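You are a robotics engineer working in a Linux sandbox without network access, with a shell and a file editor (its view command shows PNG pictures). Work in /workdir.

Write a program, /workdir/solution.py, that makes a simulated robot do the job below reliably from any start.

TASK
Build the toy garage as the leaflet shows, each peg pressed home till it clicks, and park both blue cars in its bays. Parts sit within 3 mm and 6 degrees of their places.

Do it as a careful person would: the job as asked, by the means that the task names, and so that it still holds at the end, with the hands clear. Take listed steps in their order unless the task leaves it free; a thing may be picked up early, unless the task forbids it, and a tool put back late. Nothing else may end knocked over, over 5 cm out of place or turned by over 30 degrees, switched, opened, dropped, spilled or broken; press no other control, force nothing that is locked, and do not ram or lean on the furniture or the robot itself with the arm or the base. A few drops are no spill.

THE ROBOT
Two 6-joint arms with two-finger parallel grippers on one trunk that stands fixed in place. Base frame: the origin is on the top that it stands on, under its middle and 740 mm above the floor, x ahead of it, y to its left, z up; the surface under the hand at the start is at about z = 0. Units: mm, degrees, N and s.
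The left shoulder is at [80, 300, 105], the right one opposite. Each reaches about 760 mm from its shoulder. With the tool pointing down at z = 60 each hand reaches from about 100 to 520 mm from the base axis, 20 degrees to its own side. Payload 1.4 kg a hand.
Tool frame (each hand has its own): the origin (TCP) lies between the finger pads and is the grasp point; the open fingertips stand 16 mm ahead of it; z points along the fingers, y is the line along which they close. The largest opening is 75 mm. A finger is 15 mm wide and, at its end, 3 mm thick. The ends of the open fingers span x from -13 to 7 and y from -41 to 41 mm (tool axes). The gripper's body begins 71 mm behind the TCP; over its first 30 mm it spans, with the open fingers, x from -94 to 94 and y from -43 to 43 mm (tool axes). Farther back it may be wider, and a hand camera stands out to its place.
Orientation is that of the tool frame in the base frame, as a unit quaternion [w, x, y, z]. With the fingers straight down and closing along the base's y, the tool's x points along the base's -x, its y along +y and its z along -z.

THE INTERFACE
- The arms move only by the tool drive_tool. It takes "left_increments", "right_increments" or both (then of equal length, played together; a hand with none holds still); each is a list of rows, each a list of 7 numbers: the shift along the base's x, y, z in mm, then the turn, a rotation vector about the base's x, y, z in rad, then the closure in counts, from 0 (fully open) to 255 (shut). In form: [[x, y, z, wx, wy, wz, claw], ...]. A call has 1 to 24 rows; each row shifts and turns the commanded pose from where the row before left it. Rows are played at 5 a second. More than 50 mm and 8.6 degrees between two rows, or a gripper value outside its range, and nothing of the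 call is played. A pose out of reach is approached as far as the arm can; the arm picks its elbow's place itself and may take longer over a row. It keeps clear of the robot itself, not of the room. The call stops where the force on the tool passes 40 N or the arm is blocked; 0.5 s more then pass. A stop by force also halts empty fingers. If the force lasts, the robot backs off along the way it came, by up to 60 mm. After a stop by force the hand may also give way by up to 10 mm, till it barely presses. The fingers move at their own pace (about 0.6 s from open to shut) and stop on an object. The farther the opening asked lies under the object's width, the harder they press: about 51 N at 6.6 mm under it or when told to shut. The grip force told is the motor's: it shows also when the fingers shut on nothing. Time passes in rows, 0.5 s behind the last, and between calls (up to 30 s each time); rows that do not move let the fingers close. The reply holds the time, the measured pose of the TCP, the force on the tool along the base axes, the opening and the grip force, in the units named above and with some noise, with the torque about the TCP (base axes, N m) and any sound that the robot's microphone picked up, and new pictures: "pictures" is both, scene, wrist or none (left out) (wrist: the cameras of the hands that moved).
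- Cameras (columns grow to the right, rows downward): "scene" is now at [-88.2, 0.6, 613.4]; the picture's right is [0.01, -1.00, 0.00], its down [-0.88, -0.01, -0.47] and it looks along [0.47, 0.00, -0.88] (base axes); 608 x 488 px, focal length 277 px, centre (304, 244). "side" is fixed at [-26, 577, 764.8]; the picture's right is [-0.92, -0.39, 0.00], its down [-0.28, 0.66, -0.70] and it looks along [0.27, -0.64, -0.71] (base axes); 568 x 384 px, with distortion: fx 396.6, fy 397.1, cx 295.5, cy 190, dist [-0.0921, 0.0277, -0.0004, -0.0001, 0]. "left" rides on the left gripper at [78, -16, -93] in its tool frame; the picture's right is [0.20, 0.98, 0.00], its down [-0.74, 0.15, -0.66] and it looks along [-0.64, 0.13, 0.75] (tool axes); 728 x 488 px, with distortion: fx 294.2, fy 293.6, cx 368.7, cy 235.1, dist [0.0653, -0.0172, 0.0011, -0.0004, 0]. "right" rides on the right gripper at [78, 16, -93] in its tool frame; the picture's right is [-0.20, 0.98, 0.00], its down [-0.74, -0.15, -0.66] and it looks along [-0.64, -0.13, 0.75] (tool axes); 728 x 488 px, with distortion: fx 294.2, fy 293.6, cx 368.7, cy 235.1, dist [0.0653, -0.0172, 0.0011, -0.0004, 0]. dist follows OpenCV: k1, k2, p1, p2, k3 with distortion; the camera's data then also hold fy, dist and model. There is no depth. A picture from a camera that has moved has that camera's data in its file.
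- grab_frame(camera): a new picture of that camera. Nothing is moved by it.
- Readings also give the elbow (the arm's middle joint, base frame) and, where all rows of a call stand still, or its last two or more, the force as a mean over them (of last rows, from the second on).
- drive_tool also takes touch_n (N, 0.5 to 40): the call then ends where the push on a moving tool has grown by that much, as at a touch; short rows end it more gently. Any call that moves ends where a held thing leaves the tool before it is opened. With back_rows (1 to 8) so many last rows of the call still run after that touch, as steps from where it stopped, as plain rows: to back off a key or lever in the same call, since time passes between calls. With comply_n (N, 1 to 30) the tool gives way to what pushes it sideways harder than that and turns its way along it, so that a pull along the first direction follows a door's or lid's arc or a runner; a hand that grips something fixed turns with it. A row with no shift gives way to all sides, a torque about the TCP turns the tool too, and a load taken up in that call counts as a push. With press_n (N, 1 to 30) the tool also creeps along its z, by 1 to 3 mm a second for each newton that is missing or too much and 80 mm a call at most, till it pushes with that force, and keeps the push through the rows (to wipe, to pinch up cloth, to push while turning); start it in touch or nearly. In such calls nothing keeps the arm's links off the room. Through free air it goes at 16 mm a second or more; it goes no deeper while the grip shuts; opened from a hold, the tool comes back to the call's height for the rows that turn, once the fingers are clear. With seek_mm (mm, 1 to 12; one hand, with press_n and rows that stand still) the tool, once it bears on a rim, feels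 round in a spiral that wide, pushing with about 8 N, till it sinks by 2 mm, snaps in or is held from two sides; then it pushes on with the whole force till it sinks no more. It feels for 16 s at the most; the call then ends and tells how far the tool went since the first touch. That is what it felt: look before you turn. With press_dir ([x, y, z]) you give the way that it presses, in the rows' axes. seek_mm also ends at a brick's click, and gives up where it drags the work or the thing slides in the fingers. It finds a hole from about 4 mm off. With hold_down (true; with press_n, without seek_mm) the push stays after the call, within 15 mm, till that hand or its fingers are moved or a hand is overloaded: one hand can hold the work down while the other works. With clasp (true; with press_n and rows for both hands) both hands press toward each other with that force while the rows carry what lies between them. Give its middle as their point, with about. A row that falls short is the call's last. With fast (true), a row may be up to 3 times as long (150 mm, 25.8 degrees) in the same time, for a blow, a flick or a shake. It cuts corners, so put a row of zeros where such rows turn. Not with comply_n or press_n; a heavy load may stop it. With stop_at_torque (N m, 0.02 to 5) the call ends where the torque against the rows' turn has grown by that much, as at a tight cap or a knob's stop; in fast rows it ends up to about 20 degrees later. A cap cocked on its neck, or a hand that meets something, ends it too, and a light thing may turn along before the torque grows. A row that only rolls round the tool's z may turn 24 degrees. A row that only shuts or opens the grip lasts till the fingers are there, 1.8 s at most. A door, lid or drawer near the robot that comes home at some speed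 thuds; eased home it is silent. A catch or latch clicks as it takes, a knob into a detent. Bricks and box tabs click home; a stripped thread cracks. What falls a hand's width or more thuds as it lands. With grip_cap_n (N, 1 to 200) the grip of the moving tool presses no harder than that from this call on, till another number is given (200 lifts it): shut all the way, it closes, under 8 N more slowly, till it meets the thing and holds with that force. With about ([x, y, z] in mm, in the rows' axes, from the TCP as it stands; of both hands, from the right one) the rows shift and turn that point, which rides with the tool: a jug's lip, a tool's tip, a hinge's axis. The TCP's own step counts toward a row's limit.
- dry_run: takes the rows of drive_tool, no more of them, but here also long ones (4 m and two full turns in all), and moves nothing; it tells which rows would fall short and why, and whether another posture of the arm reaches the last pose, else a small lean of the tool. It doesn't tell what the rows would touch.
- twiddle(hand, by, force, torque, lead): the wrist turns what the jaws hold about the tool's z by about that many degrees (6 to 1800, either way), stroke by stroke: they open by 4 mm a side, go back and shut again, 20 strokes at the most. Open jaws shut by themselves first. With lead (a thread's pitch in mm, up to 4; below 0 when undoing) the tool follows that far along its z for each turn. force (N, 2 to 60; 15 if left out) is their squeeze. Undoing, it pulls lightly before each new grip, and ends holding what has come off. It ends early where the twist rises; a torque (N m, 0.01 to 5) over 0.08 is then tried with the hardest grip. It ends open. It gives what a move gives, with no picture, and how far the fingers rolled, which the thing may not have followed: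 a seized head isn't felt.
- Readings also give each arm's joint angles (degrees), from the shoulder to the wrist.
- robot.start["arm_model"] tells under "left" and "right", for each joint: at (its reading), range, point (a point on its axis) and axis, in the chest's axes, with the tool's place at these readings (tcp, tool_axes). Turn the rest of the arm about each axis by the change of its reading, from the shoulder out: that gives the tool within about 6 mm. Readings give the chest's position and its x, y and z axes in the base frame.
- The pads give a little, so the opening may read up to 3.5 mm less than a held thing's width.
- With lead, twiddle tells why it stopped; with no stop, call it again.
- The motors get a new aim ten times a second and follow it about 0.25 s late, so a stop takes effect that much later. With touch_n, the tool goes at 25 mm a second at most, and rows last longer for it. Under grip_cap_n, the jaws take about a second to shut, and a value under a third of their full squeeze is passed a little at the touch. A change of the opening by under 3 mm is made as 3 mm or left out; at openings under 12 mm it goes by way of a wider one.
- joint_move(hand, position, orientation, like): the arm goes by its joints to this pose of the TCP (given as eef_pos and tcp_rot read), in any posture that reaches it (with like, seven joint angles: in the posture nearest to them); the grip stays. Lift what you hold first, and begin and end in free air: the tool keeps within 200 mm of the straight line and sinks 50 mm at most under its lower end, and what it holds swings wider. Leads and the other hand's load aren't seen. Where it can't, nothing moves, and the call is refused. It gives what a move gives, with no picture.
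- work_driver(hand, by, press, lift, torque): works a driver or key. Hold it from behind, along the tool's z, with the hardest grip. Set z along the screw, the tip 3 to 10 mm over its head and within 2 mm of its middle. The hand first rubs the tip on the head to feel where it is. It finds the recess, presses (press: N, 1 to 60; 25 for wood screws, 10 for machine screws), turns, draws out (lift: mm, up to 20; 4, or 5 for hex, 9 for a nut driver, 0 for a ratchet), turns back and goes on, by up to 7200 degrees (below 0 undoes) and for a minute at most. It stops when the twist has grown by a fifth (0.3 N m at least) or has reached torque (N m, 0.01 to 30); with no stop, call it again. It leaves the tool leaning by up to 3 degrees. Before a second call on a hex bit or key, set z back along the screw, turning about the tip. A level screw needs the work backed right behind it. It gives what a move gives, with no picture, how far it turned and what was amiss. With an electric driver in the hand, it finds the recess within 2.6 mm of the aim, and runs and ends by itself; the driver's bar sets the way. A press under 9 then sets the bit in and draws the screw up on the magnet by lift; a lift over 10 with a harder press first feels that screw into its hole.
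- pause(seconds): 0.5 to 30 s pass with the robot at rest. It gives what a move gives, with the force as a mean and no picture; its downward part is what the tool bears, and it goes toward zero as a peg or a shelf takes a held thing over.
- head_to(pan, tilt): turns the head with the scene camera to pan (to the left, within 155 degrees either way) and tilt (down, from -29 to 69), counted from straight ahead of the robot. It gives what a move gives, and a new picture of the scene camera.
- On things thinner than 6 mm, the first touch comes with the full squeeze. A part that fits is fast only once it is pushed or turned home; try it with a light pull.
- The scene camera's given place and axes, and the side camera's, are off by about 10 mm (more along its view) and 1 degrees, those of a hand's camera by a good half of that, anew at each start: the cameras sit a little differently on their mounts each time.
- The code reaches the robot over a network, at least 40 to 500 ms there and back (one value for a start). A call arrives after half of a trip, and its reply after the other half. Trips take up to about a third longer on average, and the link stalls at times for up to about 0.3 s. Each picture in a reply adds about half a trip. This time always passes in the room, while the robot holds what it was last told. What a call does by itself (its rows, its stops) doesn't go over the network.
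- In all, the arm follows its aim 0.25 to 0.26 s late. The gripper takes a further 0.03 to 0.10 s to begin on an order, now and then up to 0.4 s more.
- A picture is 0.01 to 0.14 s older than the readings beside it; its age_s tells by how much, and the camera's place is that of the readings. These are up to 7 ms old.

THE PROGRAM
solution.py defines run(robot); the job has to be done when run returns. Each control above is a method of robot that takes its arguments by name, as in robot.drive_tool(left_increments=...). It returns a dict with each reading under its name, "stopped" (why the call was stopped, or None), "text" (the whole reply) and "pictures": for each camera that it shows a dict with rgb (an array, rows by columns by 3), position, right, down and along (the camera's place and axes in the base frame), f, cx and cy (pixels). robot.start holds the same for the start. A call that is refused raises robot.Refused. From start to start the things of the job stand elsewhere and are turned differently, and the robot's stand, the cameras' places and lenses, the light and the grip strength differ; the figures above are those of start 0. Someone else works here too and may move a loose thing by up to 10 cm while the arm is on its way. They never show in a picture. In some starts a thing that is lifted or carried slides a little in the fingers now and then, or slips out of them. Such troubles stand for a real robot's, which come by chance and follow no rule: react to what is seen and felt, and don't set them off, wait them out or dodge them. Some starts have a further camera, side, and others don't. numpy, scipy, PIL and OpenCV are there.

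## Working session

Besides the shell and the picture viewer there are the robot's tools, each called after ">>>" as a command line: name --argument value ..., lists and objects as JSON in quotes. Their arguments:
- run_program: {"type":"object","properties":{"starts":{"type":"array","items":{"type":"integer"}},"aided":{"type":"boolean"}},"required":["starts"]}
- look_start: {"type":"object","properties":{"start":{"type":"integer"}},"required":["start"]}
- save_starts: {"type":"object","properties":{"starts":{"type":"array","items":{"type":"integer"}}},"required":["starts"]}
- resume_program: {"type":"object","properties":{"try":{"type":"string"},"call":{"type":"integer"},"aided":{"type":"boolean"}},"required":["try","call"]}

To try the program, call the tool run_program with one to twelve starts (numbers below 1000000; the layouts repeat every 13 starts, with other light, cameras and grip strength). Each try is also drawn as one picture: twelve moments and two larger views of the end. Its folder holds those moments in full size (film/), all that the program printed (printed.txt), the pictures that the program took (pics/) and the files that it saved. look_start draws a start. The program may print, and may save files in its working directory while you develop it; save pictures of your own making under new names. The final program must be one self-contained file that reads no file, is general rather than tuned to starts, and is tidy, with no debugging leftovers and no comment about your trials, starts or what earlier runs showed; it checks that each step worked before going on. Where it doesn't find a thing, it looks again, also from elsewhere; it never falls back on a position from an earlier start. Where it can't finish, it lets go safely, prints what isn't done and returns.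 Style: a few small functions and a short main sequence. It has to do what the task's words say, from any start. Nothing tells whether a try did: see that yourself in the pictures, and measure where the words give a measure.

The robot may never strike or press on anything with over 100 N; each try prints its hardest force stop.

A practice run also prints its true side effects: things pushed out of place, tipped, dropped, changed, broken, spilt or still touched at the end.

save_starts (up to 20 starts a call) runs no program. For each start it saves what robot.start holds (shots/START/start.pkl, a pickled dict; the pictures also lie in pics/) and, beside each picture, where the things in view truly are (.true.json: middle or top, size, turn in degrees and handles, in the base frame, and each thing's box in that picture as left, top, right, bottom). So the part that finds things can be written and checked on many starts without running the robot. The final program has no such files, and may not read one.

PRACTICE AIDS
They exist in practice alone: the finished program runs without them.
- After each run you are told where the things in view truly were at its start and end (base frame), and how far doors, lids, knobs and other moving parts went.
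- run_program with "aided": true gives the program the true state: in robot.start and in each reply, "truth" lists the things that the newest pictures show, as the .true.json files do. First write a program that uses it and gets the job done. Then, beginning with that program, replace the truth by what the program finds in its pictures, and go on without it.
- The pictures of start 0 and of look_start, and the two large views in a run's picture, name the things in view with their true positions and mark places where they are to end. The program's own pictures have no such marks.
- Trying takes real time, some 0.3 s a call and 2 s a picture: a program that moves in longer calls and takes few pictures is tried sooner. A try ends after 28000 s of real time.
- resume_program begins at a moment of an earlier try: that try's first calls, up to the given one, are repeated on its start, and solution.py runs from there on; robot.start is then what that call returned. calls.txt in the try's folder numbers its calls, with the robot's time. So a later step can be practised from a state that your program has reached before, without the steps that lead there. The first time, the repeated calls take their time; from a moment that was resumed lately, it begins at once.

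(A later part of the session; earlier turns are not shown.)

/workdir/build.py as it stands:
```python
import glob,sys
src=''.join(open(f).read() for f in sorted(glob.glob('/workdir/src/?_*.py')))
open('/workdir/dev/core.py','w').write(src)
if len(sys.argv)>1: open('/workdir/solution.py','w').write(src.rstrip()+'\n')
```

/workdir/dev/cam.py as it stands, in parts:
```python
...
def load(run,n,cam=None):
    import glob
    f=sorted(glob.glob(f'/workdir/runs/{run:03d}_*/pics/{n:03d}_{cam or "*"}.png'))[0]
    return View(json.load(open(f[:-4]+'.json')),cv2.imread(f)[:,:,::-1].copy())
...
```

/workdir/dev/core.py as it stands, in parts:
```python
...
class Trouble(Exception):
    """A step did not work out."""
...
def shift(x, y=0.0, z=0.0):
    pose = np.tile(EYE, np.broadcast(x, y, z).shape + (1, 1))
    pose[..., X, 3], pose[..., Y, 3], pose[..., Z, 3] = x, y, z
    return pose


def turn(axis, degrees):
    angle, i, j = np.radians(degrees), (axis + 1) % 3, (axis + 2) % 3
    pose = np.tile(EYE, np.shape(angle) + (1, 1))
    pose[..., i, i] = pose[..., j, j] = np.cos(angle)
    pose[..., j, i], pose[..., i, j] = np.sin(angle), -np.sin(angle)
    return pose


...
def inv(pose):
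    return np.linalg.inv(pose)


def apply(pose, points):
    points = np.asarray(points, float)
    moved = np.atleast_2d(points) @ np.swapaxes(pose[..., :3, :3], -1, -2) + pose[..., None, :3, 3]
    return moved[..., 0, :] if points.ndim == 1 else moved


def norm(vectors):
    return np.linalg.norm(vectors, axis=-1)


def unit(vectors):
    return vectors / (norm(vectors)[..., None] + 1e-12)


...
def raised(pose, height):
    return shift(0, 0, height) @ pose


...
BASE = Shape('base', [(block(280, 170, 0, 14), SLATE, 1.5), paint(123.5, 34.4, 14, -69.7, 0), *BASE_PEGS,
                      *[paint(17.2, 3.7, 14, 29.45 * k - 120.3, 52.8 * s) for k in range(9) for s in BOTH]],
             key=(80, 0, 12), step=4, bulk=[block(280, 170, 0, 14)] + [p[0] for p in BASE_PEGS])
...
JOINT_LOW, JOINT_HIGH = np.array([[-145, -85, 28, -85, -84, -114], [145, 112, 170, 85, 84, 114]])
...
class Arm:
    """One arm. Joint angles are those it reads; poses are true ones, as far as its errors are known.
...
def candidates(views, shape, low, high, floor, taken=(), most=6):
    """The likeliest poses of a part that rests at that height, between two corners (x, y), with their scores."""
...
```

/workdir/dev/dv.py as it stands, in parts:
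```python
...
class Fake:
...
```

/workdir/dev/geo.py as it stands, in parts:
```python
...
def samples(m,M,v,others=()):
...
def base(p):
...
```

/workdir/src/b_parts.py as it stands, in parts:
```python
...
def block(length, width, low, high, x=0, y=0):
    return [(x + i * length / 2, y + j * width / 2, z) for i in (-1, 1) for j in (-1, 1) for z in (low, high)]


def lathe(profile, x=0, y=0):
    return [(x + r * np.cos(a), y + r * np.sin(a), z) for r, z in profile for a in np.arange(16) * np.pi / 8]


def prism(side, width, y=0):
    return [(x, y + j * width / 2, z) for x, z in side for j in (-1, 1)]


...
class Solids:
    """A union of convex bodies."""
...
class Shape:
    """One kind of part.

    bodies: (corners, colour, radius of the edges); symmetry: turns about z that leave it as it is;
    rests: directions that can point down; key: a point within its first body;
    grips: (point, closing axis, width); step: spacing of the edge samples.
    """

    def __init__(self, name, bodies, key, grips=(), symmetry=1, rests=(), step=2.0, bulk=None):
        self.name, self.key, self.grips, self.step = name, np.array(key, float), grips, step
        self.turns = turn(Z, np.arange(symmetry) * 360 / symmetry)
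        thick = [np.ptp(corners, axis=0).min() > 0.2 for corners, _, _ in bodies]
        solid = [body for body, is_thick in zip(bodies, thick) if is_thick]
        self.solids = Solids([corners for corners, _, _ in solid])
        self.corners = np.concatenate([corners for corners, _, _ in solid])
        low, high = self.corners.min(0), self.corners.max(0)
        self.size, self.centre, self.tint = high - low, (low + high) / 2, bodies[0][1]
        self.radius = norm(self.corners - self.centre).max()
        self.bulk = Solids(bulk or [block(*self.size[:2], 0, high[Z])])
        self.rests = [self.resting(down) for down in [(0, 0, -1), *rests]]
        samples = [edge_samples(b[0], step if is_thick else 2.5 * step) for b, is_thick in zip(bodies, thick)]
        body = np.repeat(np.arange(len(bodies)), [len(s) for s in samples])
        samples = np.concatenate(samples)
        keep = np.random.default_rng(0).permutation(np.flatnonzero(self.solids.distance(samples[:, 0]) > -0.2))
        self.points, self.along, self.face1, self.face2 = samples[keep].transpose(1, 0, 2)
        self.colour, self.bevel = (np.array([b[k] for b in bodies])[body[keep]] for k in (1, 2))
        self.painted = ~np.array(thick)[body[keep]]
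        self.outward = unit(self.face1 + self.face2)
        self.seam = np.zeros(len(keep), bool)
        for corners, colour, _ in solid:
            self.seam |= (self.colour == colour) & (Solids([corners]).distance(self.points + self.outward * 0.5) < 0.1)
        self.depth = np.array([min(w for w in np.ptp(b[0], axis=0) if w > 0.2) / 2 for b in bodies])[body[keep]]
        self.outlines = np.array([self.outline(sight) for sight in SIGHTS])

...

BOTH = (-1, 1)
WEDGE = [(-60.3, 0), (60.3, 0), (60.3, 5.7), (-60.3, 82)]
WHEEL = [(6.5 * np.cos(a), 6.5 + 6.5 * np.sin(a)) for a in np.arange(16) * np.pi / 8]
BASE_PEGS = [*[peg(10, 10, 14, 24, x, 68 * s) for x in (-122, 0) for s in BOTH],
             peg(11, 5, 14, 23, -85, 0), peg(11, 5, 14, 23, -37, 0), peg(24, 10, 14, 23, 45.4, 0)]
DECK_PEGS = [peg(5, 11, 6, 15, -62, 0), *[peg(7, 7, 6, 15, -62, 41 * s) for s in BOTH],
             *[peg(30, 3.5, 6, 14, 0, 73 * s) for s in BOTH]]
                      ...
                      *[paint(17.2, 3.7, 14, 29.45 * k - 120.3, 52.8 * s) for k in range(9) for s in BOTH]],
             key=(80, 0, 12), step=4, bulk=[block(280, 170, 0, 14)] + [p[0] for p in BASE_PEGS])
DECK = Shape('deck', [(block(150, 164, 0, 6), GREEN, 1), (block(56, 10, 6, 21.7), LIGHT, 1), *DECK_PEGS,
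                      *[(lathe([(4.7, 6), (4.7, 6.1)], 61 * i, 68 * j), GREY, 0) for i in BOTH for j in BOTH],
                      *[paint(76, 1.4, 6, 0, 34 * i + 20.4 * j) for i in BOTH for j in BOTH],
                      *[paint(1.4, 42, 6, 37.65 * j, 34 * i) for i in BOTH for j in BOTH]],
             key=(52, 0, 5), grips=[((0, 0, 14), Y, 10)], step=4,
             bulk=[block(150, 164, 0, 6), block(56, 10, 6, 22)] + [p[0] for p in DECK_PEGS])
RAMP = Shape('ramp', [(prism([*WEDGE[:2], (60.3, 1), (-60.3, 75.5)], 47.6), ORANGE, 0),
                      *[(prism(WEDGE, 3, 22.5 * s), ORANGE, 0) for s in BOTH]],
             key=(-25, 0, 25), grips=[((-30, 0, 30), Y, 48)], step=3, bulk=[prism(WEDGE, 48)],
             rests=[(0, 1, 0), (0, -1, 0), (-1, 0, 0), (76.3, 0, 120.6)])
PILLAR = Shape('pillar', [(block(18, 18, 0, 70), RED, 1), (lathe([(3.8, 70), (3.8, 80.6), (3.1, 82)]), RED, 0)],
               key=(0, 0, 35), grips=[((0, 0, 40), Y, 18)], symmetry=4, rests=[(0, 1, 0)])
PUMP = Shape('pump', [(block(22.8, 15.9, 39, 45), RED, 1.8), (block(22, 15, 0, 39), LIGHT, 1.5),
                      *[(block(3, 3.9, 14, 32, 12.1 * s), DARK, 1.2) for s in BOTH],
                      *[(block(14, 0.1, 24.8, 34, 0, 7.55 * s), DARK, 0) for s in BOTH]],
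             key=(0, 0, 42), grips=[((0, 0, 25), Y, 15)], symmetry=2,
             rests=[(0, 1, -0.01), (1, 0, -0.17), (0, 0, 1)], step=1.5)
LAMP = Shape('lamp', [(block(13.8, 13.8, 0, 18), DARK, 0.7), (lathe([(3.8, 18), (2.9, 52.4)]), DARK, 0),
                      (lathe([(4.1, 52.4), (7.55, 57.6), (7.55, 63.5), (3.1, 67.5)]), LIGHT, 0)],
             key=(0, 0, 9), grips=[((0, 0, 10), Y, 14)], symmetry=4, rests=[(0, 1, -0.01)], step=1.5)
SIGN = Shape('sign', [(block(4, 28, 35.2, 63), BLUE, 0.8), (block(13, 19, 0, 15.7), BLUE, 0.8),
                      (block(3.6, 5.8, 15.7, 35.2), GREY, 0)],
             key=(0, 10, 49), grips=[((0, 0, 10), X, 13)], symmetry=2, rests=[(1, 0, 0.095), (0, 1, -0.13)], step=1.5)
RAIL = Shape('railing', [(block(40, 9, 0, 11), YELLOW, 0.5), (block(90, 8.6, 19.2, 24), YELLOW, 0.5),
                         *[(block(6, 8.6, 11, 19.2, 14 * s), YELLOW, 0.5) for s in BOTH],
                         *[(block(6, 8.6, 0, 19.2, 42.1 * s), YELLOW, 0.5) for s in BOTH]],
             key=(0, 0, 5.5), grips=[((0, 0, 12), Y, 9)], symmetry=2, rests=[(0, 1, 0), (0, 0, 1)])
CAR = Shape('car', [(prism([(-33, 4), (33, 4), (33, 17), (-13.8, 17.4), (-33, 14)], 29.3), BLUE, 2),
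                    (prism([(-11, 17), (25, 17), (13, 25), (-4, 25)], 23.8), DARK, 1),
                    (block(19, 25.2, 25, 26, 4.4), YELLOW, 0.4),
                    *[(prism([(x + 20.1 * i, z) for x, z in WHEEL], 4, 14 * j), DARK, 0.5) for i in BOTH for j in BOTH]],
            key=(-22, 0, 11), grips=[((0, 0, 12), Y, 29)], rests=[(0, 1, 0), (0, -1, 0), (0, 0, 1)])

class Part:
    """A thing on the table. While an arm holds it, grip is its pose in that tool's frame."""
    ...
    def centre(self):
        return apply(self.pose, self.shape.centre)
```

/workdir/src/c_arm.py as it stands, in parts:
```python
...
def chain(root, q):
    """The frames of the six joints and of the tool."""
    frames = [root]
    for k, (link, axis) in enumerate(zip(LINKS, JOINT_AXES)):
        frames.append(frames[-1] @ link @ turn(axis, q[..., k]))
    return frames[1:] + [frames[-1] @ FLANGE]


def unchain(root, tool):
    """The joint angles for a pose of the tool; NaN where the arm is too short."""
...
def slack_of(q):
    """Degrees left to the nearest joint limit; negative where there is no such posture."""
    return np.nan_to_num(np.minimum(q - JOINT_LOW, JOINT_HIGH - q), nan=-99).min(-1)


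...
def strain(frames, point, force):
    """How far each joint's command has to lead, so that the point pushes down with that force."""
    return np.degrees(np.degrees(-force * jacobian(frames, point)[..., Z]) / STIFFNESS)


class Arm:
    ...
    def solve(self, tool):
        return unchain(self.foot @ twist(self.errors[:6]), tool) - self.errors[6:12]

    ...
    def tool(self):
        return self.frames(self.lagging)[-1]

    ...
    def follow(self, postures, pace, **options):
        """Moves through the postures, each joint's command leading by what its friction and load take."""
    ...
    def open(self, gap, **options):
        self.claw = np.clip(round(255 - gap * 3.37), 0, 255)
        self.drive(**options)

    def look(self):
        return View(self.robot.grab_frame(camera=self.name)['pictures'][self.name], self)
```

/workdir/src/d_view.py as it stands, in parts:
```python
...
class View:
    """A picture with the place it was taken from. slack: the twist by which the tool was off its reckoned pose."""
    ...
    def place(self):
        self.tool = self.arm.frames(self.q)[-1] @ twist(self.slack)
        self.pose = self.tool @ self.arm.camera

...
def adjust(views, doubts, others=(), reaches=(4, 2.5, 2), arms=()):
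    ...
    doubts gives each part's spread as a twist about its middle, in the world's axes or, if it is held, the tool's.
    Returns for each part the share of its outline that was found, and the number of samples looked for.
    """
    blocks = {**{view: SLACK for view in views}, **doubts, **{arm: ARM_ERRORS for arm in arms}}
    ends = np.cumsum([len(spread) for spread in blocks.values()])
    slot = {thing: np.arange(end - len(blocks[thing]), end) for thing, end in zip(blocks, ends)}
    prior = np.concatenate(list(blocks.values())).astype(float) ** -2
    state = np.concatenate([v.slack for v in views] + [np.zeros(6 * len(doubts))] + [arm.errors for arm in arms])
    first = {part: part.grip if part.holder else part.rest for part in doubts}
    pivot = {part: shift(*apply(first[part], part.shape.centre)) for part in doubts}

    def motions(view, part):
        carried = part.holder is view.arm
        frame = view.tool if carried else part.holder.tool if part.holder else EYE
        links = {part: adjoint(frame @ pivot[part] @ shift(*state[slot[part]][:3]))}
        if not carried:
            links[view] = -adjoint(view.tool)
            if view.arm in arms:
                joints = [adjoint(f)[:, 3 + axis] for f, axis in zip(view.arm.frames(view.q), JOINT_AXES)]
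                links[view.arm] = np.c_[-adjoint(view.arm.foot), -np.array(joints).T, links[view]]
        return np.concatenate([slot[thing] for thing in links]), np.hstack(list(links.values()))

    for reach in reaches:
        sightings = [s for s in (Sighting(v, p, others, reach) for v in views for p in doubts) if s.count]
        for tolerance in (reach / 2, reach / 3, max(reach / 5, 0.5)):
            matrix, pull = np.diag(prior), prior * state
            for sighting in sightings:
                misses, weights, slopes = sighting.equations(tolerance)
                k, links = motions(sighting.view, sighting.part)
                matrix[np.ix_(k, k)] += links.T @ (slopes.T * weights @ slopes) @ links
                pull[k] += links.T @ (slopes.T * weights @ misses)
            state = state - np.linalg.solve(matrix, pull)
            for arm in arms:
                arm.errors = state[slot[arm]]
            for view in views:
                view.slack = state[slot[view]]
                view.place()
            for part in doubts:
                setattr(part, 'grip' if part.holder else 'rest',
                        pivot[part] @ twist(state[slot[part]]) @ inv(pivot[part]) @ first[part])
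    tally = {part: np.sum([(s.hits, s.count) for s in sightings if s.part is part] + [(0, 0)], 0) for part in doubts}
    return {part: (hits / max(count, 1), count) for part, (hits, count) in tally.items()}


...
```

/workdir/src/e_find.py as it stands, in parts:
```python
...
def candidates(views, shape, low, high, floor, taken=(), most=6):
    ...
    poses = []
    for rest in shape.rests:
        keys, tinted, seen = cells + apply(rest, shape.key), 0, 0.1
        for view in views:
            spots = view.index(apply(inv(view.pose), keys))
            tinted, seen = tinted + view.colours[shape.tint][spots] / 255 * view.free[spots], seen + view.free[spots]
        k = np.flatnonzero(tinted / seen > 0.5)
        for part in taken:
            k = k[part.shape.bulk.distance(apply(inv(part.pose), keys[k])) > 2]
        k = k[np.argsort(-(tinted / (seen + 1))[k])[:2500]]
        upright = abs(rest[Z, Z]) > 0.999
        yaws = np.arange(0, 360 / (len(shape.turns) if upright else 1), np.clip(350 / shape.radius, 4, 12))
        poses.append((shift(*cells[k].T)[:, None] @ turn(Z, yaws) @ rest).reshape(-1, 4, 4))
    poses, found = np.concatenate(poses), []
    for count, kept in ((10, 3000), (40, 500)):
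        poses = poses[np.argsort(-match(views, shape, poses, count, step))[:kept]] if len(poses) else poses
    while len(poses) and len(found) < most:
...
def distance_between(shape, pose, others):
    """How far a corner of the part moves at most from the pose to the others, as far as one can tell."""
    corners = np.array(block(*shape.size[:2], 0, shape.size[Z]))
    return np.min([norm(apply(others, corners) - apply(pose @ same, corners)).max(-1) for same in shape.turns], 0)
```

```bash
cd /workdir; cat > src/f_room.py <<'E'
# ---------------------------------------------------------------- room to move

def finger_balls():
    """Balls (x, y, z, radius) that fill one finger of the shut hand."""
    balls = []
    for z, back, thickness, count in ((14, -4.5, 2.6, 3), (9, -9.5, 3.7, 4), (3, -15, 4.9, 5), (-4, -21, 6.2, 5),
                                      (-12, -29, 7.7, 5), (-22, -38, 11, 5), (-34, -48, 15, 4), (-48, -58, 21, 4)):
        for share in np.linspace(0, 1, count):
            r = thickness / 2 * (1 - 0.4 * share)
            balls.append((6.6 - r + share * (back + 2 * r - 6.6), r + max(0, -0.06 * z), z, r))
    return np.array(balls)


FINGER_BALLS = finger_balls()
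PALM_BALLS = np.array([*[(x, y, -76, 17) for x in (-80, -55, -30, -7) for y in (-36, -12, 12, 36)],
                       *[(-44, 0, z, 32) for z in range(-205, -100, 25)], (-80, 0, -105, 24),
                       (79, 15, -93, 21), (79, -15, -93, 21), (5, 0, -118, 14), (30, 0, -110, 16), (55, 0, -102, 18)])
LINK_BALLS = {3: [(66, 0, 62, 44), (74, 0, 0, 36), (0, 0, 0, 42)],
              2: [(0, 0, 0, 55), *[(x, 0, 60, 38) for x in (50, 100, 150, 200)]],
              1: [(0, 0, z, 42) for z in (70, 120, 170, 220)]}
PARKED = np.array([0, -35, 100, 55, 0, 0])


def hand_balls(gap):
    finger = FINGER_BALLS + np.multiply.outer(gap, [0, 0.5, 0, 0])[..., None, :]
    palm = np.broadcast_to(PALM_BALLS, np.shape(gap) + PALM_BALLS.shape)
    return np.concatenate([finger, finger * [1, -1, 1, 1], palm], -2)


def body_balls(arm, q, hand):
    """Middles and radii of the balls that fill the hand and the arm in these postures."""
    frames = arm.frames(q)
    groups = [(frames[-1], hand)] + [(frames[k], np.array(balls)) for k, balls in LINK_BALLS.items()]
    return (np.concatenate([apply(frame, balls[..., :3]) for frame, balls in groups], -2),
            np.concatenate([balls[..., 3].reshape(-1, balls.shape[-2])[0] for _, balls in groups]))


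def apart(middles, radii, other_middles, other_radii):
    """How far each ball is from the nearest of the others."""
    a, b = middles.astype(np.float32), other_middles.astype(np.float32)
    squares = (a * a).sum(-1)[..., None] - 2 * a @ b.T + (b * b).sum(-1)
    return (np.sqrt(np.maximum(squares, 0)) - other_radii.astype(np.float32)).min(-1) - radii


class Bench:
    """The two arms, the parts and what stands around them."""

    def __init__(self, robot):
        self.robot, self.parts = robot, []
        self.arms = [Arm(robot, 'left', 1), Arm(robot, 'right', -1)]

    def other(self, arm):
        return self.arms[arm is self.arms[0]]

    def fence(self, middle, back):
        """Keeps the arms off the head's stand, the leaflet behind the kit, the walls and the things beside the trays."""
        self.room = Solids([lathe([(60, -50), (60, 70)]), block(170, 64, -50, 700, -53),
                            prism([(back, 0), (back + 165, 255), (900, 255), (900, -50), (back, -50)], 520, middle),
                            block(200, 3000, -50, 900, back + 340), block(3000, 200, -50, 900, 0, middle - 770),
                            block(900, 1000, -50, 100, 580, middle + 935)])
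        for arm in self.arms:
            choices = PARKED + np.outer([50, 35, 20, 0], [arm.side, 0, 0, 0, 0, 0])
            middles, radii = body_balls(arm, choices, hand_balls(75))
            arm.parked = choices[np.minimum((self.room.distance(middles) - radii).min(1), 50).argmax()]

    def clearance(self, arm, q, hand, floor=4, ignore=None, other=None):
        """How far the arm with these hand balls stays from everything, in each posture; 50 at most."""
        middles, radii = body_balls(arm, q, hand)
        rim = np.full(len(radii), 10.0)
        rim[:70] = np.tile(np.interp(FINGER_BALLS[:, Z], [-34, -4, 9], [10, 0, -3]), 2)
        rim[len(hand_balls(0)):hand.shape[-2]] = 0
        room = np.minimum(middles[..., Z] - radii - rim - np.asarray(floor)[..., None], 50)
        room = np.minimum(room, self.room.distance(middles) - radii)
        column = apply(arm.foot, [(0, 0, 40), (0, 0, 110)])
        room[..., :-4] = np.minimum(room, apart(middles, radii, column, np.array([55, 55])))[..., :-4]
        mate = self.other(arm)
        beside, sizes = body_balls(mate, mate.parked if other is None else other, hand_balls(mate.gap))
        near = np.minimum.reduce([norm(middles - beside[k]) for k in (0, 86, -8, -3)]) < radii + 190
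        room[near] = np.minimum(room[near], apart(middles[near], 0, beside, sizes) - np.broadcast_to(radii, near.shape)[near])
        for part in self.parts:
            if part is not ignore and part.holder is not arm:
                near = ((middles - part.centre) ** 2).sum(-1) < (part.shape.radius + radii + 35) ** 2
                distance = part.shape.solids.distance(apply(inv(part.pose), middles[near]))
                room[near] = np.minimum(room[near], distance - np.broadcast_to(radii, near.shape)[near])
        return room.min(-1)

    def laden(self, arm):
        """The hand's balls as it is now, with what it holds."""
        loads = [apply(part.grip, np.r_[part.shape.points[:70], part.shape.box]) for part in self.parts if part.holder is arm]
        return np.concatenate([hand_balls(arm.gap)] + [np.c_[load, np.ones(len(load))] for load in loads])

    def route(self, arm, goal, floor=4):
        """Two postures by way of which the arm gets to the goal with room to spare."""
        rng, hand, ends = np.random.default_rng(0), self.laden(arm), np.array([arm.lagging, goal])
        other = self.other(arm).lagging
        first, last = self.clearance(arm, ends, hand, floor, other=other)
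        shares = np.r_[np.arange(0, 1, 1 / 7), np.arange(1, 2, 1 / 20), np.linspace(2, 3, 8)]
        blend = np.maximum(1 - abs(shares[:, None] - np.arange(4)), 0)
        vias = ends - np.mgrid[0:37:12, 0:37:12].reshape(2, -1).T[..., None] * [0, 1, 0, 0, 0, 0]
        for spread in (1, 1, 0.7, 0.7, 0.5, 0.5, 0.3, 0.3, 0):
            vias = np.clip(vias, np.minimum(JOINT_LOW, ends), np.maximum(JOINT_HIGH, ends))
            ways = blend @ np.insert(vias, [0, 2], ends, axis=1)
            gone = np.cumsum(norm(np.diff(arm.frames(ways)[-1][..., :3, 3], axis=1, prepend=np.tile(
                arm.tool[:3, 3], (len(ways), 1, 1)))), axis=1)
            left = gone[:, -1:] - gone
            height = np.maximum(floor, np.minimum(75, 0.4 * np.minimum(gone, left) - 15))
            wanted = np.minimum(30, np.minimum(first + 0.25 * gone, last + 0.25 * left)) - 3
            lack = np.maximum(wanted - self.clearance(arm, ways, hand, height, other=other), 0)
            best = (gone[:, -1] + abs(np.diff(ways, axis=1)).sum((1, 2)) + 40 * lack.max(1) + 5 * lack.sum(1)).argmin()
            if lack[best].max() < 3 or not spread:
                break
            vias = vias[best] + np.r_[np.zeros((1, 2, 6)), rng.normal(size=(24, 2, 6)) * spread * [12, 12, 15, 20, 20, 30]
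                                      * (rng.random((24, 2, 6)) < 0.5)]
        if self.clearance(arm, ways[best], hand, floor, other=other).min() < min(first, last, 12) - 3:
            raise Trouble(f'no free way for the {arm.name} arm')
        return vias[best]

    def travel(self, arm, goal, floor=4):
        if abs(goal - arm.lagging).max() > 2.5:
            stop = arm.follow([*self.route(arm, goal, floor), goal], 32)
            if stop:
                raise Trouble(f'the {arm.name} arm was stopped: {stop}')

    def park(self, arm):
        self.travel(arm, arm.parked)

    def outlooks(self, arm, target, floor):
        """Postures from which the hand's camera sees the target, with a cost for each."""
        rng = np.random.default_rng(1)
        azimuth, slant, roll, distance = rng.uniform([0, 0, 0, 190], [360, 55, 360, 360], (1500, 4)).T
        cameras = shift(*target) @ turn(Z, azimuth) @ turn(Y, 180 + slant) @ turn(Z, roll) @ shift(0, 0, -distance)
        q = arm.solve(cameras @ turn(X, -20) @ inv(arm.camera))
        k = np.flatnonzero(slack_of(q) > 6)
        k = k[self.clearance(arm, q[k], self.laden(arm), floor) > 35] if len(k) else k
        return q[k], (distance[k] / 220) ** 2 + (slant[k] / 40) ** 2


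E
cat > src/g_plan.py <<'E'
# ---------------------------------------------------------------- choosing grasps

PLAY = 13  # by how much the fingers are wider than the part on their way in and out
BACK_OFF = shift(0, 0, -np.array([0, 20, 40, 60]))
HAND_OVER_COST = 5


class Grasps:
    """The ways to hold one kind of part: the tool's pose in the part's frame, the width and a cost."""

    def __init__(self, shape):
        found = []
        for point, closing, width, cost in shape.grips:
            across = unit(np.cross(closing, (0, 0, -1) if abs(closing[Z]) < 0.5 else (0, 1, 0)))
            frame = shift(*point)
            frame[:3, :3] = np.c_[across, closing, np.cross(across, closing)]
            around = (frame @ turn(Y, np.arange(0, 360, 15))[:, None] @ turn(Z, [0, 180])).reshape(-1, 4, 4)
            for depth, extra in shape.depths:
                poses = around @ shift(0, 0, -depth)
                shut, wide = hand_balls(width + 1), hand_balls(min(width + PLAY, 75))
                fits = (shape.solids.distance(apply(poses, shut[:, :3])) - shut[:, 3]).min(1) > -0.2
                enters = (shape.solids.distance(apply(poses[:, None] @ BACK_OFF, wide[:, :3])) - wide[:, 3]).min((1, 2)) > 3
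                found += [(pose, width, cost + extra) for pose in poses[fits & enters]]
        self.poses, self.widths, self.costs = map(np.array, zip(*found))
        self.gaps, self.known_pairs = np.minimum(self.widths + PLAY, 75), None

    def meeting(self, pose, gap, among=slice(None)):
        """The cost of a hand-over between a hand at that pose and one with each of the grasps."""
        own, others = hand_balls(gap), inv(pose) @ self.poses[among]
        k = np.flatnonzero(others[:, Z, Z] < 0.5)
        balls = hand_balls(self.gaps[among][k])
        room = np.zeros(len(others))
        room[k] = apart(apply(others[k], balls[..., :3]), balls[..., 3], own[:, :3], own[:, 3]).min(1, initial=50)
        return np.where(room > 2.5, HAND_OVER_COST + (np.maximum(9 - room, 0) / 4) ** 2, np.inf)

    def pairs(self):
        if self.known_pairs is None:
            self.known_pairs = np.full((len(self.poses),) * 2, np.inf)
            for k, (pose, gap) in enumerate(zip(self.poses, self.gaps)):
                self.known_pairs[k, k:] = self.known_pairs[k:, k] = self.meeting(pose, gap, slice(k, None))
        return self.known_pairs


def cramped(q):
    """The cost of being near the joints' limits somewhere on each way."""
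    slack = slack_of(q).min(-1)
    return np.where(slack > 1, (np.maximum(12 - slack, 0) / 7) ** 2, np.inf)


def stop_costs(bench, arm, part, tools, gaps, floor):
    """The cost of coming to each of the tool poses with open fingers and of lifting from there."""
    q = arm.solve(np.concatenate([tools[:, None] @ BACK_OFF, raised(tools, 35)[:, None]], 1))
    costs = cramped(q) + (1 + tools[:, Z, Z]) * 2
    k = np.flatnonzero(np.isfinite(costs))
    if len(k):
        room = bench.clearance(arm, q[k], hand_balls(gaps[k])[:, None], floor, part).min(1)
        costs[k] += np.where(room > 1.5, (np.maximum(8 - room, 0) / 4) ** 2, np.inf)
    return costs, q[:, 0]


def seat_costs(bench, arm, part, seat, grasps, gaps):
    """The cost of pressing the part home with each grasp, for each of its turns that look alike."""
    poses = seat @ part.shape.turns[:, None]
    tools = (poses @ grasps).reshape(-1, 4, 4)
    costs, q = stop_costs(bench, arm, part, tools, np.tile(gaps, len(poses)), 4)
    if part.shape.socket is not None:
        socket = apply(seat, part.shape.socket)
        lead = strain(arm.frames(q), socket, 25)
        costs += cramped((q + lead)[:, None] * 0.95) + np.nan_to_num((norm(lead) / 14) ** 2)
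        costs += (norm(apply(tools, (0, 0, 6))[:, :2] - socket[:2]) / 12) ** 2
    return costs.reshape(len(poses), -1)


def costs_to_go(bench, part, seat, hand_overs):
    """For each arm and grasp, the least cost of getting the part into the seat with up to so many hand-overs."""
    grasps = GRASPS[part.shape]
    costs = np.array([seat_costs(bench, arm, part, seat, grasps.poses, grasps.gaps).min(0) + 1.5 * grasps.costs
                      for arm in bench.arms])
    for _ in range(hand_overs):
        costs = np.minimum(costs, (grasps.pairs() + costs[::-1, None]).min(2) + grasps.costs)
    return costs


def choose_pick(bench, parts, seat):
    """The best of the parts to take for the seat, the arm for it and the grasp's number."""
    grasps = GRASPS[parts[0].shape]
    picks = np.array([[stop_costs(bench, arm, part, part.pose @ grasps.poses, grasps.gaps, part.lowest)[0]
                       for arm in bench.arms] for part in parts])
    for hand_overs in (0, 3):
        costs = picks + costs_to_go(bench, parts[0], seat, hand_overs)
        if costs.min() < HAND_OVER_COST + 2 or hand_overs and np.isfinite(costs.min()):
            part, arm, number = np.unravel_index(costs.argmin(), costs.shape)
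            return parts[part], bench.arms[arm], number
    raise Trouble(f'no way to take a {parts[0].shape.name} to its place')


def choose_hand_over(bench, part, costs):
    """Of the other hand's grasps with these costs: the best that both arms can meet at, with the giver's posture."""
    giver, taker, grasps = part.holder, bench.other(part.holder), GRASPS[part.shape]
    rng = np.random.default_rng(2)
    places = shift(*rng.uniform([190, -130, 130], [400, 130, 290], (4000, 3)).T)
    places[:, :3, :3] = Rotation.random(len(places), rng).as_matrix()
    places = places @ shift(*-part.shape.centre)
    giving = giver.solve((places @ inv(part.grip))[:, None] @ BACK_OFF[[0, 3]])
    effort = cramped(giving) + np.nan_to_num(abs(giving[:, 0] - giver.lagging).sum(1)) / 300 + places[:, Z, 3] / 150
    places, giving, effort = (values[np.isfinite(effort)] for values in (places, giving, effort))
    best = (np.inf, None, None)
    for number in np.argsort(costs)[:12]:
        if costs[number] + effort.min(initial=np.inf) < best[0]:
            taking = taker.solve((places @ grasps.poses[number])[:, None] @ BACK_OFF[[0, 3]])
            total = costs[number] + effort + cramped(taking)
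            for k in np.argsort(total)[:15]:
                if total[k] < best[0] and all(
                        bench.clearance(arm, q[k], hand, 60, part).min() > 20 for arm, q, hand in
                        ((giver, giving, bench.laden(giver)), (taker, taking, hand_balls(grasps.gaps[number])))):
                    middles, radii = body_balls(giver, giving[k, 0], hand_balls(giver.gap))
                    others, sizes = body_balls(taker, taking[k, 0], hand_balls(grasps.gaps[number]))
                    if min(apart(middles[-12:], radii[-12:], others, sizes).min(),
                           apart(others[-12:], sizes[-12:], middles, radii).min()) > 25:
                        best = (total[k], number, giving[k, 0])
    return best


GRASPS = {shape: Grasps(shape) for shape in (PUMP, PILLAR, DECK, RAMP, SIGN, LAMP, CAR, RAIL)}


E
python - <<'E'
p='/workdir/src/b_parts.py'; s=open(p).read()
s=s.replace('''    grips: (point, closing axis, width); step: spacing of the edge samples.
''','''    grips: (point, closing direction, width, cost); depths: (how far beyond the TCP that point may lie, cost);
    socket: where it takes its peg; step: spacing of the edge samples.
''')
s=s.replace("def __init__(self, name, bodies, key, grips=(), symmetry=1, rests=(), step=2.0, bulk=None):\n        self.name, self.key, self.grips, self.step = name, np.array(key, float), grips, step",
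"def __init__(self, name, bodies, key, grips=(), depths=((3, 0),), socket=(0, 0, 0), symmetry=1, rests=(), step=2.0):\n        self.name, self.key, self.grips, self.depths, self.socket = name, np.array(key, float), grips, depths, socket")
s=s.replace("        self.bulk = Solids(bulk or [block(*self.size[:2], 0, high[Z])])\n","        self.box = np.array(block(*self.size[:2], 0, high[Z]))\n")
s=s.replace("BOTH = (-1, 1)\n","BOTH = (-1, 1)\nALONG, ACROSS, UPRIGHT = np.eye(3)\nTIP = (11, 0.8)\n")
s=s.replace("key=(80, 0, 12), step=4, bulk=[block(280, 170, 0, 14)] + [p[0] for p in BASE_PEGS])","key=(80, 0, 12), step=4)")
s=s.replace("""grips=[((0, 0, 14), Y, 10)], step=4,
             bulk=[block(150, 164, 0, 6), block(56, 10, 6, 22)] + [p[0] for p in DECK_PEGS])""","""grips=[((x, 0, 13), ACROSS, 10, abs(x) / 15) for x in (-18, 0, 18)], depths=[(10, 0)], step=4)""")
s=s.replace("grips=[((-30, 0, 30), Y, 48)], step=3, bulk=[prism(WEDGE, 48)],","socket=(-30, 0, 0), step=3,\n             grips=[((-30, 0, 35), ACROSS, 48, 0), ((-45, 0, 55), ACROSS, 48, 0.5), ((-5, 0, 22), ACROSS, 48, 0.5),\n                    *[((15, y, 16.5), unit(np.array([0.278, 0, 0.96])), 46, 1) for y in (-6, 6)]],")
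s=s.replace("grips=[((0, 0, 40), Y, 18)], symmetry=4, rests=[(0, 1, 0)])","grips=[((0, 0, z), way, 18, 0) for z in (20, 54) for way in (ALONG, ACROSS)],\n               depths=[(3, 0), TIP], symmetry=4, rests=[(0, 1, 0)])")
s=s.replace("grips=[((0, 0, 25), Y, 15)], symmetry=2,","depths=[(3, 0), TIP], symmetry=2,\n             grips=[((0, 0, 31), ACROSS, 16, 0), ((0, 0, 11), ACROSS, 15, 0.3), ((0, 0, 41), ALONG, 23, 0.5),\n                    ((0, 0, 6), ALONG, 22, 0.3), ((0, 0, 23), ALONG, 27, 1)],")
s=s.replace("grips=[((0, 0, 10), Y, 14)], symmetry=4, rests=[(0, 1, -0.01)], step=1.5)","depths=[(9, 0)], symmetry=4, rests=[(0, 1, -0.01)], step=1.5,\n             grips=[((0, 0, z), way, width, cost) for z, width, cost in ((10, 14, 0), (60, 15, 3)) for way in (ALONG, ACROSS)])")
s=s.replace("grips=[((0, 0, 10), X, 13)], symmetry=2, rests=[(1, 0, 0.095), (0, 1, -0.13)], step=1.5)","depths=[(9, 0)], symmetry=2, rests=[(1, 0, 0.095), (0, 1, -0.13)], step=1.5,\n             grips=[((0, 0, 9), ALONG, 13, 0), ((0, 0, 9), ACROSS, 19, 0.3), ((0, 0, 50), ALONG, 4, 1),\n                    ((0, 0, 50), ACROSS, 28, 2)])")
s=s.replace("grips=[((0, 0, 12), Y, 9)], symmetry=2, rests=[(0, 1, 0), (0, 0, 1)])","depths=[(3, 0), (12, 0.5)], symmetry=2, rests=[(0, 1, 0), (0, 0, 1)],\n             grips=[((0, 0, 14), ACROSS, 9, 0), *[((x, 0, 15), ACROSS, 9, 1) for x in (-40, 40)],\n                    *[((x, 0, 12), UPRIGHT, 24, 0.5) for x in (-42, -14, 14, 42)]])")
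s=s.replace("grips=[((0, 0, 12), Y, 29)], rests=[(0, 1, 0), (0, -1, 0), (0, 0, 1)])","depths=[(8, 0)], socket=None, rests=[(0, 1, 0), (0, -1, 0), (0, 0, 1)],\n            grips=[((0, 0, 11), ACROSS, 30, 0), *[((x, 0, 10), ACROSS, 32, 1) for x in (-21, 21)], ((4, 0, 15), UPRIGHT, 26, 2)])")
s=s.replace("""        return apply(self.pose, self.shape.centre)
""","""        return apply(self.pose, self.shape.centre)

    @property
    def lowest(self):
        return apply(self.pose, self.shape.corners)[:, Z].min()
""")
open(p,'w').write(s)
p='/workdir/src/e_find.py'; s=open(p).read()
s=s.replace("part.shape.bulk.distance(apply(inv(part.pose), keys[k])) > 2","part.shape.solids.distance(apply(inv(part.pose), keys[k])) > 2")
s=s.replace("""    corners = np.array(block(*shape.size[:2], 0, shape.size[Z]))
    return np.min([norm(apply(others, corners) - apply(pose @ same, corners)).max(-1) for same in shape.turns], 0)""","""    return np.min([norm(apply(others, shape.box) - apply(pose @ same, shape.box)).max(-1) for same in shape.turns], 0)""")
open(p,'w').write(s)
E
python build.py; cd dev; cat > u4.py <<'E'
import time; t=time.time()
from dv import *
print('import',time.time()-t)
for S,G in GRASPS.items():
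    t=time.time(); P=G.pairs(); print(S.name,len(G.poses),np.isfinite(P).mean().round(2),round(time.time()-t,2), np.unique(G.widths,return_counts=True))
E
python u4.py; python -c "
import json,glob
for s in range(13):
    T=json.load(open(glob.glob(f'/workdir/shots/{s}/pics/*scene*true.json')[0]))['things']
    print(s,len(T),[(t['name'][-4:],t['tilt'],t['foot_top_z'][0]) for t in T if t['tilt'] or t['foot_top_z'][0] not in (0,4,14)])
"
```

```text
0 16 [('pump', 89, 4.0), ('ling', 90, 4.0)]
1 16 [('pump', 89, 4.0), ('pump', 89, -1.0), ('ling', 90, 4.0), ('ling', 90, 4.0)]
2 16 [('pump', 89, 4.0), ('pump', 89, 3.0), ('ramp', 90, 4.0), ('ling', 90, 0.0), ('ling', 90, 4.0)]
3 16 [('pump', 89, 4.0), ('ling', 90, 4.0), ('ling', 90, 4.0)]
4 16 [('pump', 89, 4.0), ('pump', 89, 4.0), ('ling', 90, 4.0), ('ling', 90, 0.0)]
5 16 [('pump', 89, 0.0), ('pump', 89, 4.0)]
6 16 [('pump', 89, 4.0), ('ramp', 90, 4.0), ('ling', 90, 0.0), ('ling', 90, 4.0)]
7 16 [('pump', 89, 4.0), ('pump', 89, 4.0), ('ling', 90, 4.0)]
8 16 [('pump', 89, 4.0), ('pump', 89, 0.0), ('ramp', 90, 4.0), ('ling', 90, 0.0), ('ling', 90, 0.0)]
9 16 [('pump', 89, 4.0), ('ling', 90, 4.0), ('ling', 90, 0.0)]
10 16 [('pump', 89, 4.0), ('pump', 89, 4.0), ('ling', 90, 4.0), ('ling', 90, 4.0)]
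11 16 [('pump', 89, 0.0), ('pump', 89, 4.0), ('ramp', 90, 4.0), ('ling', 90, 4.0), ('ling', 90, 0.0)]
12 16 [('pump', 89, 4.0), ('pump', 89, 4.0), ('ling', 90, 4.0)]Traceback (most recent call last):
  File "/workdir/dev/u4.py", line 2, in <module>
    from dv import *
  File "/workdir/dev/dv.py", line 3, in <module>
    from core import *
  File "/workdir/dev/core.py", line 1038, in <module>
    GRASPS = {shape: Grasps(shape) for shape in (PUMP, PILLAR, DECK, RAMP, SIGN, LAMP, CAR, RAIL)}
                     ~~~~~~^^^^^^^
  File "/workdir/dev/core.py", line 938, in __init__
    self.poses, self.widths, self.costs = map(np.array, zip(*found))
    ^^^^^^^^^^^^^^^^^^^^^^^^^^^^^^^^^^^
ValueError: not enough values to unpack (expected 3, got 0)
```

```bash
cd /workdir; python - <<'E'
p='/workdir/src/g_plan.py'; s=open(p).read()
s=s.replace("""                enters = (shape.solids.distance(apply(poses[:, None] @ BACK_OFF, wide[:, :3])) - wide[:, 3]).min((1, 2)) > 3
                found += [(pose, width, cost + extra) for pose in poses[fits & enters]]
""","""                room = (shape.solids.distance(apply(poses[:, None] @ BACK_OFF, wide[:, :3])) - wide[:, 3]).min((1, 2))
                found += [(poses[k], width, cost + extra + max(4 - room[k], 0) / 3) for k in np.flatnonzero(fits & (room > 0.8))]
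""")
open(p,'w').write(s)
p='/workdir/src/b_parts.py'; s=open(p).read()
s=s.replace("((x, 0, 13), ACROSS, 10,","((x, 0, 15), ACROSS, 10,")
open(p,'w').write(s)
E
python build.py; cd dev; python u4.py
```

```text
import 0.5977466106414795
pump 358 0.21 1.25 (array([15, 16, 22, 23, 27]), array([96, 96, 34, 36, 96]))
pillar 380 0.21 1.35 (array([18]), array([380]))
deck 56 0.06 0.01 (array([10]), array([56]))
ramp 163 0.32 0.21 (array([46, 48]), array([ 56, 107]))
sign 170 0.26 0.22 (array([ 4, 13, 19, 28]), array([36, 48, 38, 48]))
lamp 192 0.24 0.27 (array([14, 15]), array([96, 96]))
car 133 0.2 0.12 (array([26, 30, 32]), array([24, 16, 93]))
railing 608 0.32 3.96 (array([ 9, 24]), array([252, 356]))
```

```bash
cd /workdir; python - <<'E'
p='/workdir/src/d_view.py'; s=open(p).read()
s=s.replace("""    first = {part: part.grip if part.holder else part.rest for part in doubts}
""","""    expected = 0 * state if arms else state
    first = {part: part.grip if part.holder else part.rest for part in doubts}
""")
s=s.replace("matrix, pull = np.diag(prior), prior * state","matrix, pull = np.diag(prior), prior * (state - expected)")
s=s.replace("""    tally = {part""","""    for view in () if arms else views:
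        view.slack = expected[slot[view]]
        view.place()
    tally = {part""")
open(p,'w').write(s)
E
cat > src/h_survey.py <<'E'
# ---------------------------------------------------------------- looking round

def find_base(bench):
    """Finds the base roughly with the head's camera, turning the head if need be."""
    reply = bench.robot.start
    for pan in (0, 35, -35, None):
        found = candidates([View(reply['pictures']['scene'])], BASE, (60, -480), (560, 480), 0)
        if found and found[0][0] > 0.6:
            return Part(BASE, raised(found[0][1], -found[0][1][Z, 3]))
        if pan is not None:
            reply = bench.robot.head_to(pan=pan, tilt=62)
    raise Trouble('the base is not to be seen')


def look_at(bench, arm, targets, earlier=(), floor=90):
    """Takes a picture of each target that the arm can look at, each from a posture unlike the earlier ones."""
    views = []
    for target in targets:
        postures, costs = bench.outlooks(arm, target, floor)
        if len(postures):
            known = np.array([arm.parked] + [view.q for view in [*earlier, *views] if view.arm is arm])
            novelty = norm((postures[:, None] - known) / [40, 40, 40, 50, 50, 110]).min(1)
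            effort = abs(postures - arm.lagging).sum(1) / 400
            bench.travel(arm, postures[(costs + effort - 2 * np.minimum(novelty, 1.3)).argmin()], floor)
            views.append(arm.look())
    return views


def tour(bench, base):
    """Pictures of the base and of the table to both sides of it."""
    views, middle = [], base.centre[Y]
    for arm in bench.arms:
        bench.travel(arm, arm.parked, 90)
    for arm in bench.arms:
        on_base = apply(base.pose, [(-70, 0, 14), (0, 40, 14), (70, 0, 14), (0, -40, 14)])
        beside = [(x, middle + y * arm.side, 20) for x, y in ((250, 220), (250, 370), (410, 350), (420, 230))]
        across = [(x, middle - 250 * arm.side, 20) for x in (410, 260) if arm.side * middle > 100]
        views += look_at(bench, arm, [*across[::-1], *on_base, *beside])
        bench.travel(arm, arm.parked, 90)
    return views


E
python build.py; cat >> dev/dv.py <<'E'
class Spy:
    """Wraps the robot; logs each call."""
    def __init__(s,robot,keep=True):
        s.r=robot; s.start=robot.start; s.Refused=robot.Refused; s.log=[('start',{},robot.start)]; s.keep=keep; s.n=0; s.truth=robot.start.get('truth'); s.last=robot.start
    def __getattr__(s,name):
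        f=getattr(s.r,name)
        def g(**k):
            r=f(**k); s.n+=1; s.last=r
            if r.get('truth'): s.truth=r['truth']
            s.log.append((name,k,r if s.keep else {a:b for a,b in r.items() if a!='pictures'})); return r
        return g
class Replay:
    def __init__(s,log): s.log=log; s.k=0; s.start=log[0][2]
    def __getattr__(s,name):
        def g(**k):
            s.k+=1; assert s.log[s.k][0]==name,(s.k,name,s.log[s.k][0]); return s.log[s.k][2]
        return g
E
cat > solution.py <<'E'
import sys; sys.path.insert(0,'/workdir/dev')
from dv import *
import traceback
def run(robot):
    sys.stdout=open('out.txt','w'); robot=Spy(robot); t=time.process_time()
    try:
        bench=Bench(robot); base=find_base(bench); bench.parts.append(base); bench.fence(base.centre[Y],440)
        print([a.parked for a in bench.arms])
        views=tour(bench,base)
        for v in views: print(v.arm.name,v.q,v.pose[:3,3])
    except Exception: print(traceback.format_exc())
    print('cpu',time.process_time()-t,robot.n)
    pickle.dump(robot.log,open('log.pkl','wb')); sys.stdout.flush()
E
cat > dev/sim.py <<'E'
# kinematic stand-in for the robot: no pictures, perfect tracking
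from dv import *
class Kin:
    class Refused(Exception): pass
    def __init__(s,st):
        s.start=st; s.r=dict(st); s.q={}; s.n=0; s.rows=0
        for h,sg in (('left',1),('right',-1)): s.q[h]=Arm(Fake(st),h,sg).q
    def drive_tool(s,**k):
        s.n+=1
        for h,sg in (('left',1),('right',-1)):
            rows=k.get(h+'_increments')
            if rows is None: continue
            f=shift(60,300*sg,0); T=chain(f,s.q[h])[-1]; s.rows+=len(rows)
            for r in rows:
                assert norm(np.array(r[:3]))<=50 and np.degrees(norm(np.array(r[3:6])))<=8.6,r
                T=T.copy(); T[:3,3]+=r[:3]; T[:3,:3]=Rotation.from_rotvec(r[3:6]).as_matrix()@T[:3,:3]
            q=s.q[h]=unchain(f,T); a=-sg
            s.r=dict(s.r); s.r[h+'_joint angles']=[a*q[0],q[1],0,q[2],q[3],90-a*q[4],a*q[5]]
            s.r[h+'_eef_pos']=T[:3,3]; s.r[h+'_tcp_rot']=np.roll(Rotation.from_matrix(T[:3,:3]).as_quat(),1); s.r[h+'_gripper_width']=75*(1-rows[-1][6]/255); s.r['stopped']=None
        return s.r
    def grab_frame(s,camera): return s.start
if __name__=='__main__':
  for st in range(13):
    robot=Kin(pickle.load(open(f'../shots/{st}/start.pkl','rb'))); t=time.time()
    bench=Bench(robot); base=find_base(bench); bench.parts.append(base); bench.fence(base.centre[Y],440)
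    views=tour(bench,base); print(st,[a.parked[0] for a in bench.arms],[sum(v.arm is a for v in views) for a in bench.arms],robot.n,robot.rows,time.time()-t)
    if st in (0,6): 
        for v in views: print(v.arm.name,v.q,v.pose[:3,3])
E
cd dev; python sim.py
```

```text
0 [np.int64(50), np.int64(-50)] [0, 0] 2 30 0.39265871047973633
1 [np.int64(50), np.int64(0)] [0, 0] 2 28 0.42989134788513184
2 [np.int64(50), np.int64(0)] [0, 0] 2 28 0.4076223373413086
3 [np.int64(50), np.int64(0)] [0, 0] 2 28 0.39162516593933105
4 [np.int64(50), np.int64(0)] [0, 0] 2 28 0.41071557998657227
5 [np.int64(50), np.int64(0)] [0, 0] 2 28 0.39540576934814453
6 [np.int64(50), np.int64(0)] [0, 0] 2 28 0.3862879276275635
7 [np.int64(50), np.int64(-35)] [0, 0] 2 29 0.4023470878601074
8 [np.int64(50), np.int64(0)] [0, 0] 2 28 0.4227933883666992
9 [np.int64(0), np.int64(-50)] [0, 0] 2 27 0.3903846740722656
10 [np.int64(50), np.int64(0)] [0, 0] 2 28 0.42569470405578613
11 [np.int64(0), np.int64(-50)] [0, 0] 2 28 0.3846004009246826
12 [np.int64(0), np.int64(-50)] [0, 0] 2 30 0.690901517868042
```

```bash
cd /workdir; sed -i 's/block(900, 1000, -50, 100, 580, middle + 935)/block(900, 1000, -50, 85, 630, middle + 935)/' src/f_room.py; python build.py; cd dev; python - <<'E'
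from sim import *
robot=Kin(pickle.load(open(f'../shots/0/start.pkl','rb')))
bench=Bench(robot); base=find_base(bench); bench.parts.append(base); bench.fence(base.centre[Y],440)
arm=bench.arms[0]; target=(250,0,14)
rng = np.random.default_rng(1)
azimuth, slant, roll, distance = rng.uniform([0, 0, 0, 190], [360, 55, 360, 360], (1500, 4)).T
cameras = shift(*target) @ turn(Z, azimuth) @ turn(Y, 180 + slant) @ turn(Z, roll) @ shift(0, 0, -distance)
q = arm.solve(cameras @ turn(X, -20) @ inv(arm.camera)); k=np.flatnonzero(slack_of(q)>6); print(len(k))
print(np.sort(bench.clearance(arm,q[k],bench.laden(arm),90))[::-1][:30], np.sort(arm.frames(q[k])[-1][:,2,3])[::-1][:30])
E
```

```text
232
[33.   33.   33.   32.98 32.97 32.96 32.9  32.84 32.78 32.77 32.77 32.75 32.68 32.63 32.47 32.43 32.1  31.74 31.64 31.48 31.23 31.22 31.16 31.06 30.96 30.5  30.23 30.13 30.06 30.  ] [243.48 221.6  218.17 216.18 211.4  210.69 207.63 205.67 203.92 203.11 202.56 200.39 200.35 198.77 198.15 195.46 194.86 193.39 193.27 192.64 192.4  192.29 190.18 190.1  188.74 188.69 185.81
 185.58 184.12 183.17]
```

```bash
cd /workdir; python - <<'E'
p='/workdir/src/f_room.py'; s=open(p).read()
s=s.replace("""        rim[len(hand_balls(0)):hand.shape[-2]] = 0
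""","""        rim[len(hand_balls(0)):hand.shape[-2]], rim[-4:] = 0, -60
""")
open(p,'w').write(s)
E
python build.py; cd dev; python sim.py
```

```text
0 [np.int64(50), np.int64(-50)] [8, 8] 26 378 1.0606858730316162
left [-50.15   4.67 101.34  63.31 -16.83 -97.9 ] [178.16 -51.95 256.38]
left [-23.6  -22.58 127.47  60.31 -31.28 -92.12] [195.18  86.27 277.8 ]
left [-59.43  10.68  85.91  77.54   8.98  46.19] [256.06 140.05 252.39]
left [-76.98  18.76  83.64  76.46  19.88 101.81] [279.68 -27.34 259.96]
left [-26.78 -31.43 120.72  77.66  -4.75  78.77] [219.88 342.63 231.73]
left [ -7.88 -30.61 125.15  78.22   9.91  88.75] [208.75 413.11 246.03]
left [-7.56  5.11 97.59 70.    9.87 89.07] [368.69 392.69 246.03]
left [  9.59  10.92  95.88  70.35 -19.71 -94.22] [430.   222.42 249.81]
right [ 32.13  -8.68 113.99  72.23  19.05  91.41] [202.71 -46.4  256.43]
right [44.58 15.73 83.85 77.45 18.09 48.03] [175.34 -19.04 261.83]
right [ 72.96  22.51  74.23  77.65 -17.81 -66.49] [271.   -30.72 262.53]
right [  71.56  -14.46  118.52   59.44  -16.78 -107.06] [271.55 -99.67 260.49]
right [ -2.61 -26.94 122.7   76.19   9.22  70.38] [ 208.13 -176.14  246.03]
right [-25.5  -43.54 125.43  77.98  -2.87  88.82] [ 235.25 -252.32  250.98]
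right [-23.41  15.71  84.22  75.77  11.45  49.85] [ 368.85 -307.27  246.1 ]
right [ 25.78  -1.47 103.27  65.17 -12.58 -92.26] [ 372.2  -299.74  259.23]
1 [np.int64(50), np.int64(0)] [10, 8] 28 410 1.1606249809265137
2 [np.int64(50), np.int64(0)] [10, 8] 27 365 1.1153316497802734
3 [np.int64(50), np.int64(0)] [10, 8] 29 468 1.1167409420013428
4 [np.int64(50), np.int64(0)] [10, 8] 29 408 1.166574239730835
5 [np.int64(50), np.int64(0)] [10, 8] 28 419 1.1651625633239746
6 [np.int64(50), np.int64(0)] [10, 8] 29 386 1.174443006515503
left [-31.69   5.71  98.6   71.03 -19.32 -78.65] [240.39  23.95 262.38]
left [-52.75   5.29 102.84  50.98  14.77 101.34] [377.65 109.25 245.55]
left [ -6.    -9.26 108.34  77.48   5.53  80.68] [273.46 402.56 248.65]
left [ 19.01 -18.53 118.91  66.91 -17.87 -80.61] [301.35 235.55 265.86]
left [ -13.21  -30.95  124.79   67.98   -1.71 -107.01] [254.01 137.24 254.04]
left [ 32.39 -33.04 126.66  78.38 -20.26 -66.87] [222.33 241.3  265.35]
left [ 74.01   3.43 103.71  78.92 -19.57 -64.61] [255.49 492.61 254.39]
left [  77.    -25.95  131.26   40.74  -14.93 -105.22] [243.87 524.98 266.21]
left [  59.78   26.69   74.56   69.58  -20.94 -104.79] [402.44 624.58 258.84]
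left [ 9.34 20.69 77.44 78.47 20.53 88.07] [382.93 494.37 275.63]
right [60.81 44.52 45.42 55.04 12.04 88.77] [200.73 228.47 262.74]
right [53.18 26.23 78.11 38.72 15.72 85.96] [226.14 152.33 254.72]
right [45.06 45.54 46.29 76.62 29.59 98.98] [318.67 155.71 271.14]
right [ 63.68  40.79  39.43  75.43  12.8  -76.65] [347.44  64.72 231.8 ]
right [ 67.64  20.8   74.14  76.86  -2.51 -53.7 ] [258.89 -58.28 236.44]
right [ 18.11  -0.99 105.62  77.89  19.04  76.25] [253.93 -89.78 262.43]
right [13.15 23.17 73.42 78.61 20.22 68.96] [373.28 -85.5  275.67]
right [ 29.69  33.8   60.76  75.65  15.51 100.93] [405.85  49.22 259.56]
7 [np.int64(50), np.int64(-35)] [10, 8] 32 488 1.2179348468780518
8 [np.int64(50), np.int64(0)] [9, 8] 27 387 1.1459436416625977
9 [np.int64(50), np.int64(-50)] [8, 8] 27 401 1.102785587310791
10 [np.int64(50), np.int64(0)] [10, 8] 28 416 1.194223403930664
11 [np.int64(50), np.int64(-50)] [8, 10] 29 432 1.1719658374786377
12 [np.int64(50), np.int64(-50)] [8, 10] 30 452 1.163510799407959
```

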